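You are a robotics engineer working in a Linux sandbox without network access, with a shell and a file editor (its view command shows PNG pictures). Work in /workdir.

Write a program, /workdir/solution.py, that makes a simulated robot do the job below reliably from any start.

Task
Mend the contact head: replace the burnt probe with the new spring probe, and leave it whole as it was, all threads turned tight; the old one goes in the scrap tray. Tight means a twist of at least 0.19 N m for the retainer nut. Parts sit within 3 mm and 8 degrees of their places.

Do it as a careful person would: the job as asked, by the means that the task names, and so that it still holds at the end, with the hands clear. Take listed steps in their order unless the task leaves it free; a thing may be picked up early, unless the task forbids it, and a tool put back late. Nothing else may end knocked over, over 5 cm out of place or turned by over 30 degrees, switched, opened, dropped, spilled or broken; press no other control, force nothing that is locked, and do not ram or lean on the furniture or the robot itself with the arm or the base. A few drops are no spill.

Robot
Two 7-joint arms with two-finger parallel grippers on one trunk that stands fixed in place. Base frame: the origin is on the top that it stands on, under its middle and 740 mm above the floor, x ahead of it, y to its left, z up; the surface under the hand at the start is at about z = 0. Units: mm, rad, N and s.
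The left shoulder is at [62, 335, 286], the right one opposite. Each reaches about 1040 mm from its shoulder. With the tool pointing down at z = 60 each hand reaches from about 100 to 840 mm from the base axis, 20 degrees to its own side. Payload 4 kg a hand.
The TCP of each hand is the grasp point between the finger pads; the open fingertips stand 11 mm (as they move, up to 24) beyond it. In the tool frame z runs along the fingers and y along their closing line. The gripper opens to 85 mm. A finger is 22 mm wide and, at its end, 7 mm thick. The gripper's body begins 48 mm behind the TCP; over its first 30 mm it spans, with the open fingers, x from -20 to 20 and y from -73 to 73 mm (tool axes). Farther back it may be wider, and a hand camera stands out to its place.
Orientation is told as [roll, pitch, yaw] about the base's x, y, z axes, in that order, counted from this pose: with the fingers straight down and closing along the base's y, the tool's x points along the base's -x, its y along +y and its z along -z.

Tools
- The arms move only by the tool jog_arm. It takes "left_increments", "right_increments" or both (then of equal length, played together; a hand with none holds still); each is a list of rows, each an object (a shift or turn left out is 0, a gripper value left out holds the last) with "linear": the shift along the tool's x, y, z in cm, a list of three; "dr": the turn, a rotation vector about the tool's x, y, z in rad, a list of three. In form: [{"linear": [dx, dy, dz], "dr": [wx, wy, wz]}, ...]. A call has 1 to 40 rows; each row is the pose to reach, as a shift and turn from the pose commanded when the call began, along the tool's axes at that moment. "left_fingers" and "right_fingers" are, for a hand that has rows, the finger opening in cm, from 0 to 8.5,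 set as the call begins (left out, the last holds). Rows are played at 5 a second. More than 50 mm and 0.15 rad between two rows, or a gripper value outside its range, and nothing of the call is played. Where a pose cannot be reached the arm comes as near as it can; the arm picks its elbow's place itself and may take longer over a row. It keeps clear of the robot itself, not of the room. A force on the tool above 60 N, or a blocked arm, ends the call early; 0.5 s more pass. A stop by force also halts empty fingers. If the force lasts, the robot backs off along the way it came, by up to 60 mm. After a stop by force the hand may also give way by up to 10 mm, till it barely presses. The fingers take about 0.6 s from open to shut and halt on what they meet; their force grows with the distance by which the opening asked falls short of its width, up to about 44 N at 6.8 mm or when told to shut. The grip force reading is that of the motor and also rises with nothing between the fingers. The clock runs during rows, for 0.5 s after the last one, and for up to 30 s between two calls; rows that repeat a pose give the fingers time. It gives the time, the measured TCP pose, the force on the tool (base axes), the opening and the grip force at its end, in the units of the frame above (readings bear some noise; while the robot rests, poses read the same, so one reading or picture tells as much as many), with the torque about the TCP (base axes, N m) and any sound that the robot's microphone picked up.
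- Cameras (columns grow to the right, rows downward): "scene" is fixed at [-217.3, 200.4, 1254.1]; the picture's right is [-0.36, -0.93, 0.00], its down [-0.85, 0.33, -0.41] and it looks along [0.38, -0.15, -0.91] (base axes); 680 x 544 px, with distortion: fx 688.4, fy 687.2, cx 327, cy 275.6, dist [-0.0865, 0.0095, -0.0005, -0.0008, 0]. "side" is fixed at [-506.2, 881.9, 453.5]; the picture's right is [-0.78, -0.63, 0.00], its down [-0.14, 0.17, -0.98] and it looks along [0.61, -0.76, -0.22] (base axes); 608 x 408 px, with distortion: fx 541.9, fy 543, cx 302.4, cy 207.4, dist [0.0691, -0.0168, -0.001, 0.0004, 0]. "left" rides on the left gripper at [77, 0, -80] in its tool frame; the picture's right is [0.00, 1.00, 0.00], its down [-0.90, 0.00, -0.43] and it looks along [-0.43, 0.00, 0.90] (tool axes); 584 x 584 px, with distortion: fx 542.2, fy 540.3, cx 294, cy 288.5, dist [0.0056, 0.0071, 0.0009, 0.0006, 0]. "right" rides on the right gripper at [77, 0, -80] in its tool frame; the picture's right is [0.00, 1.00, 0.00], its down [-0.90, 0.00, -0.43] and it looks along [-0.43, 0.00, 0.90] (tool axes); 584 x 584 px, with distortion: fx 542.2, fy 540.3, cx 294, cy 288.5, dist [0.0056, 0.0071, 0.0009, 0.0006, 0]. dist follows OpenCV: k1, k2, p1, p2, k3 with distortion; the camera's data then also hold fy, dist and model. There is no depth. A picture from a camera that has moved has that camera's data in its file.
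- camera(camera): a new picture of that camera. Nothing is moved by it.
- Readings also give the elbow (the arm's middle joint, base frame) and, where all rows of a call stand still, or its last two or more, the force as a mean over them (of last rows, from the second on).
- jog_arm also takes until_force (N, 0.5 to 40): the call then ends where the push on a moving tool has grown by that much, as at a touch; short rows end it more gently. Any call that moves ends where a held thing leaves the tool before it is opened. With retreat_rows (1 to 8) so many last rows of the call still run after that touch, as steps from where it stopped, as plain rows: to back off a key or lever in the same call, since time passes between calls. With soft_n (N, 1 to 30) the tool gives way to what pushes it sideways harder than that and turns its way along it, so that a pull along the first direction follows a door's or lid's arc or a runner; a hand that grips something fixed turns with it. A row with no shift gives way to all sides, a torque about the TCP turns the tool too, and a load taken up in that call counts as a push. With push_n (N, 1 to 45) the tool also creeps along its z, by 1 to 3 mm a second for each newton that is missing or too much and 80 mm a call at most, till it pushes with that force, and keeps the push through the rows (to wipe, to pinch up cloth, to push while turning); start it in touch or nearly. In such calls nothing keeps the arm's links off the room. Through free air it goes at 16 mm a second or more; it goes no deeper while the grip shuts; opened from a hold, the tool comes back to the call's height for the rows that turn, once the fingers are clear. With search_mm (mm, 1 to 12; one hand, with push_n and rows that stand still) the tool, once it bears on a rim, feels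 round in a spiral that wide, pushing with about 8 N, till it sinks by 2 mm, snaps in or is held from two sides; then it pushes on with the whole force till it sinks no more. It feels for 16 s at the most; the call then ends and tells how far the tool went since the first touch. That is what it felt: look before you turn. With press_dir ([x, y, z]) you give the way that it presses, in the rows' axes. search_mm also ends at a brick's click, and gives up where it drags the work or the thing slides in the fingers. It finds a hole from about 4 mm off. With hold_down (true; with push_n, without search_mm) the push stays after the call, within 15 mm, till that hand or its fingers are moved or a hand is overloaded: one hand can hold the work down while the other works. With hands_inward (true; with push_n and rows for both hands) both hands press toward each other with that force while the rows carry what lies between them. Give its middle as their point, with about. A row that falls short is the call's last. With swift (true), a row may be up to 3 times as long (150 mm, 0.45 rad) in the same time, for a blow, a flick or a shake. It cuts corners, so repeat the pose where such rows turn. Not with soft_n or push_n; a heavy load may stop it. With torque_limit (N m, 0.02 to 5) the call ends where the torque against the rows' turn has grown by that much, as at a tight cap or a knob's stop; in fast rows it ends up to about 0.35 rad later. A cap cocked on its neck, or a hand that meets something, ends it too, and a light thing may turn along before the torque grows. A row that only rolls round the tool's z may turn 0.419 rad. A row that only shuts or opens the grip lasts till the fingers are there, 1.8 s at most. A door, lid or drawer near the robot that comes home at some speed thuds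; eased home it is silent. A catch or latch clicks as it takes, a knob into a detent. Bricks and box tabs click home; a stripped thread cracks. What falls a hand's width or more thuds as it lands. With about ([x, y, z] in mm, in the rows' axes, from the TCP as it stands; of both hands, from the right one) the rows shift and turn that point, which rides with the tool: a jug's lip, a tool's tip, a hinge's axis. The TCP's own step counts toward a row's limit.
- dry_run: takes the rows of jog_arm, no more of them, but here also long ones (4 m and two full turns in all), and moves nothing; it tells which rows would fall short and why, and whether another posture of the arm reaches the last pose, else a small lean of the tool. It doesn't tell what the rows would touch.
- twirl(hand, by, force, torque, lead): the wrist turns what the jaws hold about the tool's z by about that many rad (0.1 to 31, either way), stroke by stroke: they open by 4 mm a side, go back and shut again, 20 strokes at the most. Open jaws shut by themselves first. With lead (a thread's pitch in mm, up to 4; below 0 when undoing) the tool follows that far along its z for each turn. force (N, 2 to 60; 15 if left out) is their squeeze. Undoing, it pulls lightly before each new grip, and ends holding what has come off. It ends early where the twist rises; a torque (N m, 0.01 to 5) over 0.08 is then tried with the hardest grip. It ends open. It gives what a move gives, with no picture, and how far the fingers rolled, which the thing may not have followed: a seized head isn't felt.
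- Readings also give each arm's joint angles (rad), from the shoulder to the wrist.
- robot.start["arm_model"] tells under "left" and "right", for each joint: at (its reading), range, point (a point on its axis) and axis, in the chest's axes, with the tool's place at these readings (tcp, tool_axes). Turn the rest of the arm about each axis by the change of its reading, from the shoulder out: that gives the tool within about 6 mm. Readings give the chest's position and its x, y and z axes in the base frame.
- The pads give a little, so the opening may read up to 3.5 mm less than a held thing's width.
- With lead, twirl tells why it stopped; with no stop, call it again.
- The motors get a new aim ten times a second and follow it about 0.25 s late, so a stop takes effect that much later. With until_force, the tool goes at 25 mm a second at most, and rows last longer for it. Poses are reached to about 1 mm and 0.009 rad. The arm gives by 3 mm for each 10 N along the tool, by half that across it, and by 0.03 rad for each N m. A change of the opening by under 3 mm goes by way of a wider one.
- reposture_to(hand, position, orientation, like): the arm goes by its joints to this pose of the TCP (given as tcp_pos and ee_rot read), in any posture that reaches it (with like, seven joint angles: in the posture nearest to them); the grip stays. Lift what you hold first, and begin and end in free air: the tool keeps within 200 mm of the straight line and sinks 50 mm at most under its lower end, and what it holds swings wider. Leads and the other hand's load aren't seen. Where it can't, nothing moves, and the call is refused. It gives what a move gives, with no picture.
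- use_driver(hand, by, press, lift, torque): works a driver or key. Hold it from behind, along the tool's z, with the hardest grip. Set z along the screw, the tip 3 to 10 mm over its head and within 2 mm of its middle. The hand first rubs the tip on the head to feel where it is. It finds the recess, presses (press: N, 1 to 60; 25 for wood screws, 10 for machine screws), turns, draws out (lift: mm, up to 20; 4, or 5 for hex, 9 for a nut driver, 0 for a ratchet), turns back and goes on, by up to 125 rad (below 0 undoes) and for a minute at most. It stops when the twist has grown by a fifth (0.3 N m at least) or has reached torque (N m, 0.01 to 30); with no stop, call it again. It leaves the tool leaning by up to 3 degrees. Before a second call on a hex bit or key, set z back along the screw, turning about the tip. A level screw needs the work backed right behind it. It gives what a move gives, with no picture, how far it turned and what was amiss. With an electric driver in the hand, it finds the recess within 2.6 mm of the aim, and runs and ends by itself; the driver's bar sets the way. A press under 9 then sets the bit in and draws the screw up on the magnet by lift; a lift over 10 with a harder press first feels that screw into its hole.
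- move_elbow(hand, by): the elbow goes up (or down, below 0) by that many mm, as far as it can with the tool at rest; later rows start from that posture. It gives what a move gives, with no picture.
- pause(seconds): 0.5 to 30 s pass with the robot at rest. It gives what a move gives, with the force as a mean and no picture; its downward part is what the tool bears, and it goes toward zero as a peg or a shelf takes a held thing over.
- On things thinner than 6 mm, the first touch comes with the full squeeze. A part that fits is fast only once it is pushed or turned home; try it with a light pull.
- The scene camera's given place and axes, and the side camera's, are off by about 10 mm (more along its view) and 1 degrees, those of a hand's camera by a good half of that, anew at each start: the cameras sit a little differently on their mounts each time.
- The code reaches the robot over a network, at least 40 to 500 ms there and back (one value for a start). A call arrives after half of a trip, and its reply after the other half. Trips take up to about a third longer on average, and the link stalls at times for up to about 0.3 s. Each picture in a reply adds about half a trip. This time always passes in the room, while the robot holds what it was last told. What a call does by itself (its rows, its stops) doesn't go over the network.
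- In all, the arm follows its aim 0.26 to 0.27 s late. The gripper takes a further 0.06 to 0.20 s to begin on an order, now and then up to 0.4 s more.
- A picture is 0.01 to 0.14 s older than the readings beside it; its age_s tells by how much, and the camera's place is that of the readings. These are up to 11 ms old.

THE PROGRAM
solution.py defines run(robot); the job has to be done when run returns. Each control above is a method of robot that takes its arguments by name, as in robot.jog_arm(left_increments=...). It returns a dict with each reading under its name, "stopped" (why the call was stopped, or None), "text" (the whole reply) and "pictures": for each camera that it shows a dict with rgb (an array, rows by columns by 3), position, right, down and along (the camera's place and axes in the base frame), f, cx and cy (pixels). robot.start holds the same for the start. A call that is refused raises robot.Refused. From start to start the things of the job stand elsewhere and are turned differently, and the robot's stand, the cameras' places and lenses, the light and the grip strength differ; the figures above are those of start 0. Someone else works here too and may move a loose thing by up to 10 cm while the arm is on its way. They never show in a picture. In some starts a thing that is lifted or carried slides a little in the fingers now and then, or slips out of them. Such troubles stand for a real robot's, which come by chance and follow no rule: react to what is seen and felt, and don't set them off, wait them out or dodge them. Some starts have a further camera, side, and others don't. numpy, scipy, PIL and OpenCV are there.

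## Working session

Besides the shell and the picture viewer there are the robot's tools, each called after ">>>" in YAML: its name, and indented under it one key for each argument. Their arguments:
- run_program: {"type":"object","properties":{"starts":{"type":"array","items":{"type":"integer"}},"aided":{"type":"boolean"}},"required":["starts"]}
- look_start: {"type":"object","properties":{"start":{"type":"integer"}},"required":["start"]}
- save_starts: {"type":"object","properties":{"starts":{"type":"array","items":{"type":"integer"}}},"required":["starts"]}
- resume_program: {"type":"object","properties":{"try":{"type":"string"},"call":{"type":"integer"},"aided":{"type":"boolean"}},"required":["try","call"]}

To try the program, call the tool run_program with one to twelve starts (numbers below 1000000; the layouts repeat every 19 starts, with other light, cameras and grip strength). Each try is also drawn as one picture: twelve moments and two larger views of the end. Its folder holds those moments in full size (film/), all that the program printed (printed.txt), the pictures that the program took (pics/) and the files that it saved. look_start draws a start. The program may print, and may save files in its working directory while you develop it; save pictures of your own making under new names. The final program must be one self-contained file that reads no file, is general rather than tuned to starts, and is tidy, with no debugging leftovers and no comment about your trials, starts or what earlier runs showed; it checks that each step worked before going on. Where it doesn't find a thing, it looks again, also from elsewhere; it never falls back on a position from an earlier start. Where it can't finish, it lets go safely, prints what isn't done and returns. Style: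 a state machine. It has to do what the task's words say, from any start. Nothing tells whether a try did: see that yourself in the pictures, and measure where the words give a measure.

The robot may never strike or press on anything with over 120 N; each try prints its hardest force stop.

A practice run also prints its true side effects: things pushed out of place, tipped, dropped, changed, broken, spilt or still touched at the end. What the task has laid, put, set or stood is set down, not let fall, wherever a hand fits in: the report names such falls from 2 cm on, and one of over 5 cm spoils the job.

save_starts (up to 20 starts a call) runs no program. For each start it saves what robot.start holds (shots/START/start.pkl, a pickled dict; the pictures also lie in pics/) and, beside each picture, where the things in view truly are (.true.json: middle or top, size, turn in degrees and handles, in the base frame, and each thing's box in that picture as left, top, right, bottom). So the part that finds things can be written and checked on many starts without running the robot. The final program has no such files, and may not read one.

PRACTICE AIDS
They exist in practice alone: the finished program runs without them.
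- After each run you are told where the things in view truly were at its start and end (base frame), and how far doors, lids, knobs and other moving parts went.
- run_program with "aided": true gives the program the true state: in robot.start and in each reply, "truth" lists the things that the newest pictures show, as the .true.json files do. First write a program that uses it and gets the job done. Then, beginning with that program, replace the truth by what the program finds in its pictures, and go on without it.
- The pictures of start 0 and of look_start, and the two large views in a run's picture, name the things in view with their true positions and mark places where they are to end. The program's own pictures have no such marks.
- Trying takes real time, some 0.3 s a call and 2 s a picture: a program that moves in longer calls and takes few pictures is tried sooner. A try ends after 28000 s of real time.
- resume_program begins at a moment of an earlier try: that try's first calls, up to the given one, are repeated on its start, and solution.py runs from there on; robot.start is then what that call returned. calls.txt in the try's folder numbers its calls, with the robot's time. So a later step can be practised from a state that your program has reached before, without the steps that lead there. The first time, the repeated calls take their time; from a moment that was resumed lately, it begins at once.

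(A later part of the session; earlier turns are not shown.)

>>> run_program:
  starts: [157,158,159,160,161,162,163,164,165,166,167,168]

```text
start 157: the program ran to its end; ended at 919 s after 311 calls; force stops 0; side effects: none; picture: runs/025_start157/film.png
truly, at the start (base frame, mm): spring probe middle [253.0, -197.0, 55.0], turned -45.0 degrees; spring probe middle [272.0, -215.0, 55.0], turned -45.0 degrees; spring probe middle [351.0, -198.0, 23.0], turned -26.0 degrees; spring probe middle [327.0, -270.0, 55.0], turned -45.0 degrees; probe retainer middle [290.0, -233.0, 67.0], turned -45.0 degrees; retainer nut middle [290.0, -233.0, 83.0], turned -45.0 degrees; probe guard middle [290.0, -233.0, 71.0], turned -45.0 degrees; scrap tray top [481.0, -396.0, 4.0], turned -45.0 degrees; leaflet middle [504.0, -53.0, 133.0], turned -41.0 degrees; scrap tray middle [481.0, -396.0, 15.0], turned -45.0 degrees
truly, at the end (base frame, mm): spring probe middle [253.0, -196.0, 55.0], turned -45.0 degrees; spring probe middle [272.0, -215.0, 55.0], turned -45.0 degrees; spring probe middle [308.0, -252.0, 55.0], turned -91.0 degrees; spring probe middle [327.0, -270.0, 55.0], turned -45.0 degrees; probe retainer middle [290.0, -232.0, 67.0], turned -45.0 degrees; retainer nut middle [290.0, -233.0, 83.0], turned 158.0 degrees; probe guard middle [290.0, -233.0, 71.0], turned -45.0 degrees; burnt probe middle [481.0, -396.0, 27.0], turned 16.0 degrees; scrap tray top [481.0, -396.0, 4.0], turned -45.0 degrees; leaflet middle [504.0, -53.0, 133.0], turned -41.0 degrees; scrap tray middle [481.0, -396.0, 15.0], turned -45.0 degrees; spares block middle [141.0, -85.0, 8.0], turned -45.0 degrees
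Trouble: the right arm was stopped: stopped in row 17 (right hand): the held thing left the tool; the commanded pose is now the measured one.

start 158: the program ran to its end; ended at 935 s after 275 calls; force stops 0; side effects: none; picture: runs/025_start158/film.png
truly, at the start (base frame, mm): spring probe middle [418.0, -10.0, 55.0], turned 0.0 degrees; spring probe middle [444.0, -10.0, 55.0], turned 0.0 degrees; spring probe middle [499.0, 47.0, 23.0], turned 144.0 degrees; spring probe middle [522.0, -10.0, 55.0], turned 0.0 degrees; probe retainer middle [470.0, -10.0, 67.0], turned 0.0 degrees; retainer nut middle [470.0, -10.0, 83.0], turned 0.0 degrees; probe guard middle [470.0, -10.0, 71.0], turned 0.0 degrees; burnt probe middle [496.0, -10.0, 55.0], turned 0.0 degrees; scrap tray top [720.0, 10.0, 4.0], turned 0.0 degrees; leaflet middle [596.0, 232.0, 133.0], turned 17.0 degrees; spares block middle [260.0, -10.0, 8.0], turned 0.0 degrees; scrap tray middle [720.0, 10.0, 15.0], turned 0.0 degrees
truly, at the end (base frame, mm): spring probe middle [418.0, -10.0, 55.0], turned 0.0 degrees; spring probe middle [444.0, -10.0, 55.0], turned 0.0 degrees; spring probe middle [496.0, -10.0, 55.0], turned 83.0 degrees; spring probe middle [522.0, -10.0, 55.0], turned 0.0 degrees; probe retainer middle [470.0, -10.0, 67.0], turned 0.0 degrees; retainer nut middle [470.0, -10.0, 83.0], turned 177.0 degrees; probe guard middle [470.0, -10.0, 71.0], turned 0.0 degrees; burnt probe middle [719.0, 10.0, 27.0], turned 30.0 degrees; scrap tray top [720.0, 10.0, 4.0], turned 0.0 degrees; leaflet middle [596.0, 232.0, 133.0], turned 17.0 degrees; scrap tray middle [720.0, 10.0, 15.0], turned 0.0 degrees; spares block middle [260.0, -10.0, 8.0],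 turned 0.0 degrees
Trouble: the fingers did not close on the retainer.

start 159: the program ran to its end; ended at 808 s after 252 calls; force stops 0; side effects: none; picture: runs/025_start159/film.png
truly, at the start (base frame, mm): spring probe middle [240.0, 132.0, 55.0], turned -90.0 degrees; spring probe middle [310.0, 0.0, 23.0], turned -88.0 degrees; probe retainer middle [240.0, 80.0, 67.0], turned -90.0 degrees; retainer nut middle [240.0, 80.0, 83.0], turned -90.0 degrees; probe guard middle [240.0, 80.0, 71.0], turned -90.0 degrees; scrap tray top [260.0, -170.0, 4.0], turned -90.0 degrees; leaflet middle [561.0, 195.0, 133.0], turned -89.0 degrees; spares block middle [240.0, 290.0, 8.0], turned -90.0 degrees; scrap tray middle [260.0, -170.0, 15.0], turned -90.0 degrees
truly, at the end (base frame, mm): spring probe middle [240.0, 132.0, 55.0], turned -90.0 degrees; spring probe middle [240.0, 106.0, 55.0], turned -90.0 degrees; spring probe middle [240.0, 54.0, 55.0], turned -30.0 degrees; spring probe middle [240.0, 28.0, 55.0], turned -90.0 degrees; probe retainer middle [240.0, 80.0, 67.0], turned -90.0 degrees; retainer nut middle [240.0, 80.0, 83.0], turned 90.0 degrees; probe guard middle [240.0, 80.0, 71.0], turned -90.0 degrees; burnt probe middle [261.0, -169.0, 27.0], turned -45.0 degrees; scrap tray top [260.0, -170.0, 4.0], turned -90.0 degrees; scrap tray middle [260.0, -170.0, 15.0], turned -90.0 degrees; spares block middle [240.0, 290.0, 8.0], turned -90.0 degrees; leaflet middle [561.0, 195.0, 133.0], turned -89.0 degrees

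start 160: the program ran to its end; ended at 913 s after 281 calls; force stops 0; side effects: none; picture: runs/025_start160/film.png
truly, at the start (base frame, mm): spring probe middle [240.0, 132.0, 55.0], turned -90.0 degrees; spring probe middle [59.0, 159.0, 23.0], turned -160.0 degrees; probe retainer middle [240.0, 80.0, 67.0], turned -90.0 degrees; retainer nut middle [240.0, 80.0, 83.0], turned -90.0 degrees; probe guard middle [240.0, 80.0, 71.0], turned -90.0 degrees; scrap tray top [260.0, -170.0, 4.0], turned -90.0 degrees; leaflet middle [511.0, -33.0, 133.0], turned -79.0 degrees; scrap tray middle [260.0, -170.0, 15.0], turned -90.0 degrees; spares block middle [240.0, 290.0, 8.0], turned -90.0 degrees
truly, at the end (base frame, mm): spring probe middle [240.0, 132.0, 55.0], turned -90.0 degrees; spring probe middle [240.0, 106.0, 55.0], turned -90.0 degrees; spring probe middle [240.0, 54.0, 55.0], turned 173.0 degrees; spring probe middle [240.0, 28.0, 55.0], turned -90.0 degrees; probe retainer middle [240.0, 80.0, 67.0], turned -90.0 degrees; retainer nut middle [240.0, 80.0, 83.0], turned 144.0 degrees; probe guard middle [240.0, 80.0, 71.0], turned -90.0 degrees; burnt probe middle [261.0, -169.0, 27.0], turned -45.0 degrees; scrap tray top [260.0, -170.0, 4.0], turned -90.0 degrees; leaflet middle [511.0, -33.0, 133.0], turned -79.0 degrees; scrap tray middle [260.0, -170.0, 15.0], turned -90.0 degrees; spares block middle [240.0, 290.0, 8.0], turned -90.0 degrees
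Trouble: the right arm was stopped: stopped in row 7 (right hand): the held thing left the tool; the commanded pose is now the measured one.

start 161: the program ran to its end; ended at 1296 s after 469 calls; force stops 0; side effects: none; picture: runs/025_start161/film.png
truly, at the start (base frame, mm): spring probe middle [418.0, -10.0, 55.0], turned 0.0 degrees; spring probe middle [444.0, -10.0, 55.0], turned 0.0 degrees; spring probe middle [219.0, -92.0, 23.0], turned 57.0 degrees; spring probe middle [522.0, -10.0, 55.0], turned 0.0 degrees; probe retainer middle [470.0, -10.0, 67.0], turned 0.0 degrees; retainer nut middle [470.0, -10.0, 83.0], turned 0.0 degrees; probe guard middle [470.0, -10.0, 71.0], turned 0.0 degrees; burnt probe middle [496.0, -10.0, 55.0], turned 0.0 degrees; scrap tray top [720.0, 10.0, 4.0], turned 0.0 degrees; leaflet middle [445.0, 209.0, 133.0], turned -1.0 degrees; spares block middle [260.0, -10.0, 8.0], turned 0.0 degrees
truly, at the end (base frame, mm): spring probe middle [418.0, -10.0, 55.0], turned 0.0 degrees; spring probe middle [444.0, -10.0, 55.0], turned 0.0 degrees; spring probe middle [495.0, -11.0, 55.0], turned -136.0 degrees; spring probe middle [522.0, -10.0, 55.0], turned 0.0 degrees; probe retainer middle [469.0, -11.0, 67.0], turned 0.0 degrees; retainer nut middle [470.0, -10.0, 83.0], turned 129.0 degrees; probe guard middle [470.0, -10.0, 71.0], turned 0.0 degrees; burnt probe middle [718.0, 9.0, 27.0], turned 30.0 degrees; scrap tray top [720.0, 10.0, 4.0], turned 0.0 degrees; leaflet middle [445.0, 209.0, 133.0], turned -1.0 degrees; scrap tray middle [720.0, 10.0, 15.0], turned 0.0 degrees; spares block middle [260.0, -10.0, 8.0], turned 0.0 degrees
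Trouble: the right arm was stopped: stopped in row 16 (right hand): the held thing left the tool; the commanded pose is now the measured one.
Trouble: there is no clear way for the hand.
Trouble: the right arm was stopped: stopped in row 9 (right hand): the held thing left the tool; the commanded pose is now the measured one.
Trouble: the fingers did not close on the new probe.
Trouble: the right arm was stopped: stopped in row 9 (right hand): the held thing left the tool; the commanded pose is now the measured one.

start 162: the program ran to its end; ended at 851 s after 252 calls; force stops 0; side effects: none; picture: runs/025_start162/film.png
truly, at the start (base frame, mm): spring probe middle [290.0, 82.0, 55.0], turned -90.0 degrees; spring probe middle [230.0, 187.0, 23.0], turned -124.0 degrees; probe retainer middle [290.0, 30.0, 67.0], turned -90.0 degrees; retainer nut middle [290.0, 30.0, 83.0], turned -90.0 degrees; probe guard middle [290.0, 30.0, 71.0], turned -90.0 degrees; scrap tray top [310.0, -220.0, 4.0], turned -90.0 degrees; leaflet middle [597.0, 101.0, 133.0], turned -92.0 degrees; scrap tray middle [310.0, -220.0, 15.0], turned -90.0 degrees; spares block middle [290.0, 240.0, 8.0], turned -90.0 degrees
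truly, at the end (base frame, mm): spring probe middle [290.0, 82.0, 55.0], turned -90.0 degrees; spring probe middle [290.0, 56.0, 55.0], turned -90.0 degrees; spring probe middle [290.0, 4.0, 55.0], turned -112.0 degrees; spring probe middle [290.0, -22.0, 55.0], turned -90.0 degrees; probe retainer middle [290.0, 30.0, 67.0], turned -90.0 degrees; retainer nut middle [290.0, 30.0, 83.0], turned 61.0 degrees; probe guard middle [290.0, 30.0, 71.0], turned -90.0 degrees; burnt probe middle [311.0, -220.0, 27.0], turned -75.0 degrees; scrap tray top [310.0, -220.0, 4.0], turned -90.0 degrees; scrap tray middle [310.0, -220.0, 15.0], turned -90.0 degrees; leaflet middle [597.0, 101.0, 133.0], turned -92.0 degrees; spares block middle [290.0, 240.0, 8.0], turned -90.0 degrees

start 163: the program ran to its end; ended at 842 s after 266 calls; force stops 0; side effects: none; picture: runs/025_start163/film.png
truly, at the start (base frame, mm): spring probe middle [240.0, 32.0, 55.0], turned -90.0 degrees; spring probe middle [240.0, 6.0, 55.0], turned -90.0 degrees; spring probe middle [131.0, 234.0, 23.0], turned -112.0 degrees; spring probe middle [240.0, -72.0, 55.0], turned -90.0 degrees; probe retainer middle [240.0, -20.0, 67.0], turned -90.0 degrees; retainer nut middle [240.0, -20.0, 83.0], turned -90.0 degrees; probe guard middle [240.0, -20.0, 71.0], turned -90.0 degrees; burnt probe middle [240.0, -46.0, 55.0], turned -90.0 degrees; scrap tray top [260.0, -270.0, 4.0], turned -90.0 degrees; leaflet middle [488.0, -106.0, 133.0], turned -104.0 degrees; scrap tray middle [260.0, -270.0, 15.0], turned -90.0 degrees; spares block middle [240.0, 190.0, 8.0], turned -90.0 degrees
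truly, at the end (base frame, mm): spring probe middle [240.0, 32.0, 55.0], turned -90.0 degrees; spring probe middle [240.0, 6.0, 55.0], turned -90.0 degrees; spring probe middle [240.0, -46.0, 55.0], turned -17.0 degrees; spring probe middle [240.0, -72.0, 55.0], turned -90.0 degrees; probe retainer middle [240.0, -21.0, 67.0], turned -90.0 degrees; retainer nut middle [240.0, -20.0, 83.0], turned 51.0 degrees; probe guard middle [240.0, -20.0, 71.0], turned -90.0 degrees; burnt probe middle [260.0, -270.0, 27.0], turned -165.0 degrees; scrap tray top [260.0, -270.0, 4.0], turned -90.0 degrees; leaflet middle [488.0, -106.0, 133.0], turned -104.0 degrees; scrap tray middle [260.0, -270.0, 15.0], turned -90.0 degrees; spares block middle [240.0, 190.0, 8.0], turned -90.0 degrees

start 164: the program ran to its end; ended at 806 s after 249 calls; force stops 0; side effects: none; picture: runs/025_start164/film.png
truly, at the start (base frame, mm): spring probe middle [290.0, 82.0, 55.0], turned -90.0 degrees; spring probe middle [290.0, 56.0, 55.0], turned -90.0 degrees; spring probe middle [213.0, 268.0, 23.0], turned 100.0 degrees; probe retainer middle [290.0, 30.0, 67.0], turned -90.0 degrees; retainer nut middle [290.0, 30.0, 83.0], turned -90.0 degrees; probe guard middle [290.0, 30.0, 71.0], turned -90.0 degrees; scrap tray top [310.0, -220.0, 4.0], turned -90.0 degrees; leaflet middle [511.0, -78.0, 133.0], turned -98.0 degrees; spares block middle [290.0, 240.0, 8.0], turned -90.0 degrees; scrap tray middle [310.0, -220.0, 15.0], turned -90.0 degrees
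truly, at the end (base frame, mm): spring probe middle [290.0, 82.0, 55.0], turned -90.0 degrees; spring probe middle [290.0, 56.0, 55.0], turned -90.0 degrees; spring probe middle [290.0, 4.0, 55.0], turned 112.0 degrees; spring probe middle [290.0, -22.0, 55.0], turned -90.0 degrees; probe retainer middle [290.0, 31.0, 67.0], turned -90.0 degrees; retainer nut middle [290.0, 30.0, 83.0], turned 50.0 degrees; probe guard middle [290.0, 30.0, 71.0], turned -90.0 degrees; burnt probe middle [310.0, -221.0, 27.0], turned -75.0 degrees; scrap tray top [310.0, -220.0, 4.0], turned -90.0 degrees; leaflet middle [511.0, -78.0, 133.0], turned -98.0 degrees; scrap tray middle [310.0, -220.0, 15.0], turned -90.0 degrees; spares block middle [290.0, 240.0, 8.0], turned -90.0 degrees

start 165: the program ran to its end; ended at 870 s after 276 calls; force stops 0; side effects: none; picture: runs/025_start165/film.png
truly, at the start (base frame, mm): spring probe middle [190.0, 82.0, 55.0], turned -90.0 degrees; spring probe middle [286.0, 176.0, 23.0], turned -156.0 degrees; probe retainer middle [190.0, 30.0, 67.0], turned -90.0 degrees; retainer nut middle [190.0, 30.0, 83.0], turned -90.0 degrees; probe guard middle [190.0, 30.0, 71.0], turned -90.0 degrees; scrap tray top [210.0, -220.0, 4.0], turned -90.0 degrees; leaflet middle [479.0, -21.0, 133.0], turned -89.0 degrees; scrap tray middle [210.0, -220.0, 15.0], turned -90.0 degrees; spares block middle [190.0, 240.0, 8.0], turned -90.0 degrees
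truly, at the end (base frame, mm): spring probe middle [190.0, 82.0, 55.0], turned -90.0 degrees; spring probe middle [190.0, 56.0, 55.0], turned -90.0 degrees; spring probe middle [190.0, 5.0, 55.0], turned -134.0 degrees; spring probe middle [190.0, -22.0, 55.0], turned -90.0 degrees; probe retainer middle [190.0, 30.0, 67.0], turned -90.0 degrees; retainer nut middle [190.0, 30.0, 83.0], turned 41.0 degrees; probe guard middle [190.0, 30.0, 71.0], turned -90.0 degrees; burnt probe middle [211.0, -219.0, 27.0], turned -135.0 degrees; scrap tray top [210.0, -220.0, 4.0], turned -90.0 degrees; leaflet middle [479.0, -21.0, 133.0], turned -89.0 degrees; scrap tray middle [210.0, -220.0, 15.0], turned -90.0 degrees; spares block middle [190.0, 240.0, 8.0], turned -90.0 degrees

start 166: the program ran to its end; ended at 971 s after 351 calls; force stops 0; side effects: none; picture: runs/025_start166/film.png
truly, at the start (base frame, mm): spring probe middle [290.0, 182.0, 55.0], turned -90.0 degrees; spring probe middle [197.0, 127.0, 23.0], turned -30.0 degrees; spring probe middle [290.0, 78.0, 55.0], turned -90.0 degrees; probe retainer middle [290.0, 130.0, 67.0], turned -90.0 degrees; retainer nut middle [290.0, 130.0, 83.0], turned -90.0 degrees; probe guard middle [290.0, 130.0, 71.0], turned -90.0 degrees; burnt probe middle [290.0, 104.0, 55.0], turned -90.0 degrees; scrap tray top [310.0, -120.0, 4.0], turned -90.0 degrees; scrap tray middle [310.0, -120.0, 15.0], turned -90.0 degrees; leaflet middle [538.0, 230.0, 133.0], turned -76.0 degrees; spares block middle [290.0, 340.0, 8.0], turned -90.0 degrees
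truly, at the end (base frame, mm): spring probe middle [290.0, 182.0, 55.0], turned -90.0 degrees; spring probe middle [290.0, 156.0, 55.0], turned -90.0 degrees; spring probe middle [290.0, 104.0, 55.0], turned -13.0 degrees; spring probe middle [290.0, 78.0, 55.0], turned -90.0 degrees; probe retainer middle [290.0, 130.0, 67.0], turned -90.0 degrees; retainer nut middle [290.0, 130.0, 83.0], turned -66.0 degrees; probe guard middle [290.0, 130.0, 71.0], turned -90.0 degrees; burnt probe middle [309.0, -120.0, 27.0], turned -135.0 degrees; scrap tray top [310.0, -120.0, 4.0], turned -90.0 degrees; leaflet middle [538.0, 230.0, 133.0], turned -76.0 degrees; scrap tray middle [310.0, -120.0, 15.0], turned -90.0 degrees; spares block middle [290.0, 340.0, 8.0], turned -90.0 degrees
Trouble: the fingers did not close on the nut.

start 167: the program ran to its end; ended at 824 s after 276 calls; force stops 0; side effects: none; picture: runs/025_start167/film.png
truly, at the start (base frame, mm): spring probe middle [418.0, -10.0, 55.0], turned 0.0 degrees; spring probe middle [444.0, -10.0, 55.0], turned 0.0 degrees; spring probe middle [388.0, -148.0, 23.0], turned -3.0 degrees; spring probe middle [522.0, -10.0, 55.0], turned 0.0 degrees; probe retainer middle [470.0, -10.0, 67.0], turned 0.0 degrees; retainer nut middle [470.0, -10.0, 83.0], turned 0.0 degrees; probe guard middle [470.0, -10.0, 71.0], turned 0.0 degrees; burnt probe middle [496.0, -10.0, 55.0], turned 0.0 degrees; scrap tray top [720.0, 10.0, 4.0], turned 0.0 degrees; leaflet middle [401.0, 166.0, 133.0], turned -4.0 degrees; spares block middle [260.0, -10.0, 8.0], turned 0.0 degrees; scrap tray middle [720.0, 10.0, 15.0], turned 0.0 degrees
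truly, at the end (base frame, mm): spring probe middle [418.0, -10.0, 55.0], turned 0.0 degrees; spring probe middle [444.0, -10.0, 55.0], turned 0.0 degrees; spring probe middle [496.0, -10.0, 55.0], turned -37.0 degrees; spring probe middle [522.0, -10.0, 55.0], turned 0.0 degrees; probe retainer middle [470.0, -10.0, 67.0], turned 0.0 degrees; retainer nut middle [470.0, -10.0, 83.0], turned -147.0 degrees; probe guard middle [470.0, -10.0, 71.0], turned 0.0 degrees; burnt probe middle [719.0, 10.0, 27.0], turned 4.0 degrees; leaflet middle [401.0, 166.0, 133.0], turned -4.0 degrees; scrap tray middle [720.0, 10.0, 15.0], turned 0.0 degrees; spares block middle [260.0, -10.0, 8.0], turned 0.0 degrees

start 168: the program ran to its end; ended at 865 s after 286 calls; force stops 0; side effects: none; picture: runs/025_start168/film.png
truly, at the start (base frame, mm): spring probe middle [240.0, 132.0, 55.0], turned -90.0 degrees; spring probe middle [367.0, 124.0, 23.0], turned 146.0 degrees; spring probe middle [240.0, 28.0, 55.0], turned -90.0 degrees; probe retainer middle [240.0, 80.0, 67.0], turned -90.0 degrees; retainer nut middle [240.0, 80.0, 83.0], turned -90.0 degrees; probe guard middle [240.0, 80.0, 71.0], turned -90.0 degrees; scrap tray top [260.0, -170.0, 4.0], turned -90.0 degrees; leaflet middle [500.0, 2.0, 133.0], turned -92.0 degrees; spares block middle [240.0, 290.0, 8.0], turned -90.0 degrees; scrap tray middle [260.0, -170.0, 15.0], turned -90.0 degrees
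truly, at the end (base frame, mm): spring probe middle [240.0, 132.0, 55.0], turned -90.0 degrees; spring probe middle [240.0, 106.0, 55.0], turned -90.0 degrees; spring probe middle [240.0, 54.0, 55.0], turned 179.0 degrees; spring probe middle [240.0, 28.0, 55.0], turned -90.0 degrees; probe retainer middle [241.0, 81.0, 67.0], turned -90.0 degrees; retainer nut middle [240.0, 80.0, 83.0], turned 67.0 degrees; probe guard middle [240.0, 80.0, 71.0], turned -90.0 degrees; burnt probe middle [261.0, -169.0, 27.0], turned -135.0 degrees; scrap tray top [260.0, -170.0, 4.0], turned -90.0 degrees; leaflet middle [500.0, 2.0, 133.0], turned -92.0 degrees; scrap tray middle [260.0, -170.0, 15.0], turned -90.0 degrees; spares block middle [240.0, 290.0, 8.0], turned -90.0 degrees
```

```bash
cd /workdir && for s in $(seq 157 168); do cmp -s solution.py runs/025_start$s/solution.py && echo -n "same " || echo -n "DIFF "; done; echo; ls runs/025_start161 runs/025_start161/film; cat runs/025_start*/printed.txt | grep -c 'Not done'; grep -n -E 'twirl|torque' runs/025_start159/calls.txt | cut -c1-250 | tail -8; tail -3 runs/025_start159/calls.txt | cut -c1-250
```

```text
same same same same same same same same same same same same 
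runs/025_start161:
calls.txt
film
film.png
pics
printed.txt
solution.py

runs/025_start161/film:
00_0s.png
01_33s.png
02_57s.png
03_103s.png
04_132s.png
05_324s.png
06_406s.png
07_503s.png
08_646s.png
09_854s.png
10_1085s.png
11_1296s.png
0
65:65 192.7 s twirl
66:66 261.5 s twirl
67:67 311.9 s twirl
200:200 605.1 s twirl
201:201 676.5 s twirl
202:202 711.5 s twirl
250 804.3 s pause
251 806.4 s jog_arm
252 808.2 s jog_arm
```

View /workdir/runs/025_start161/film.png

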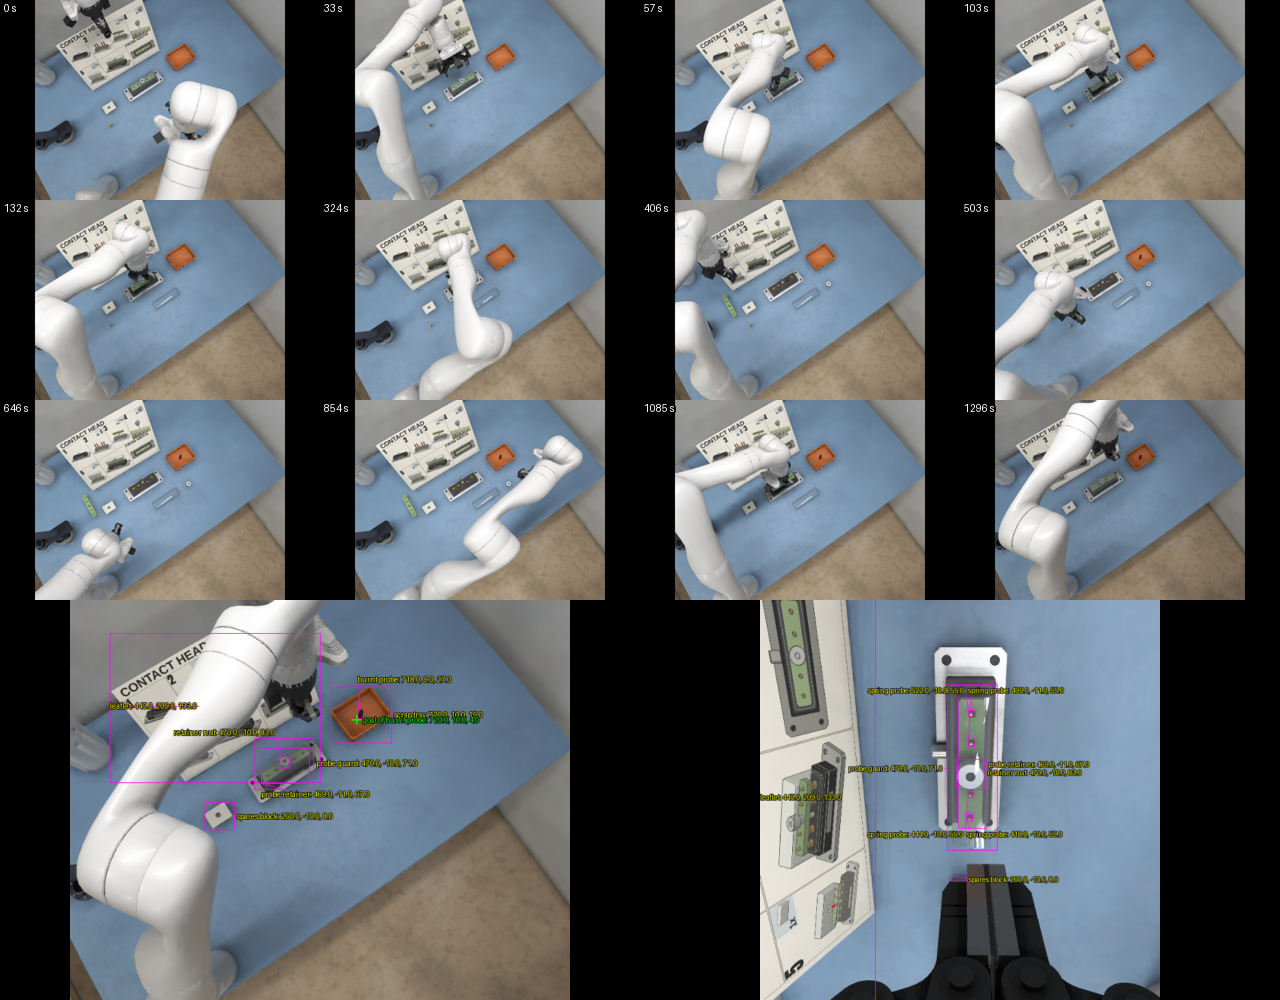

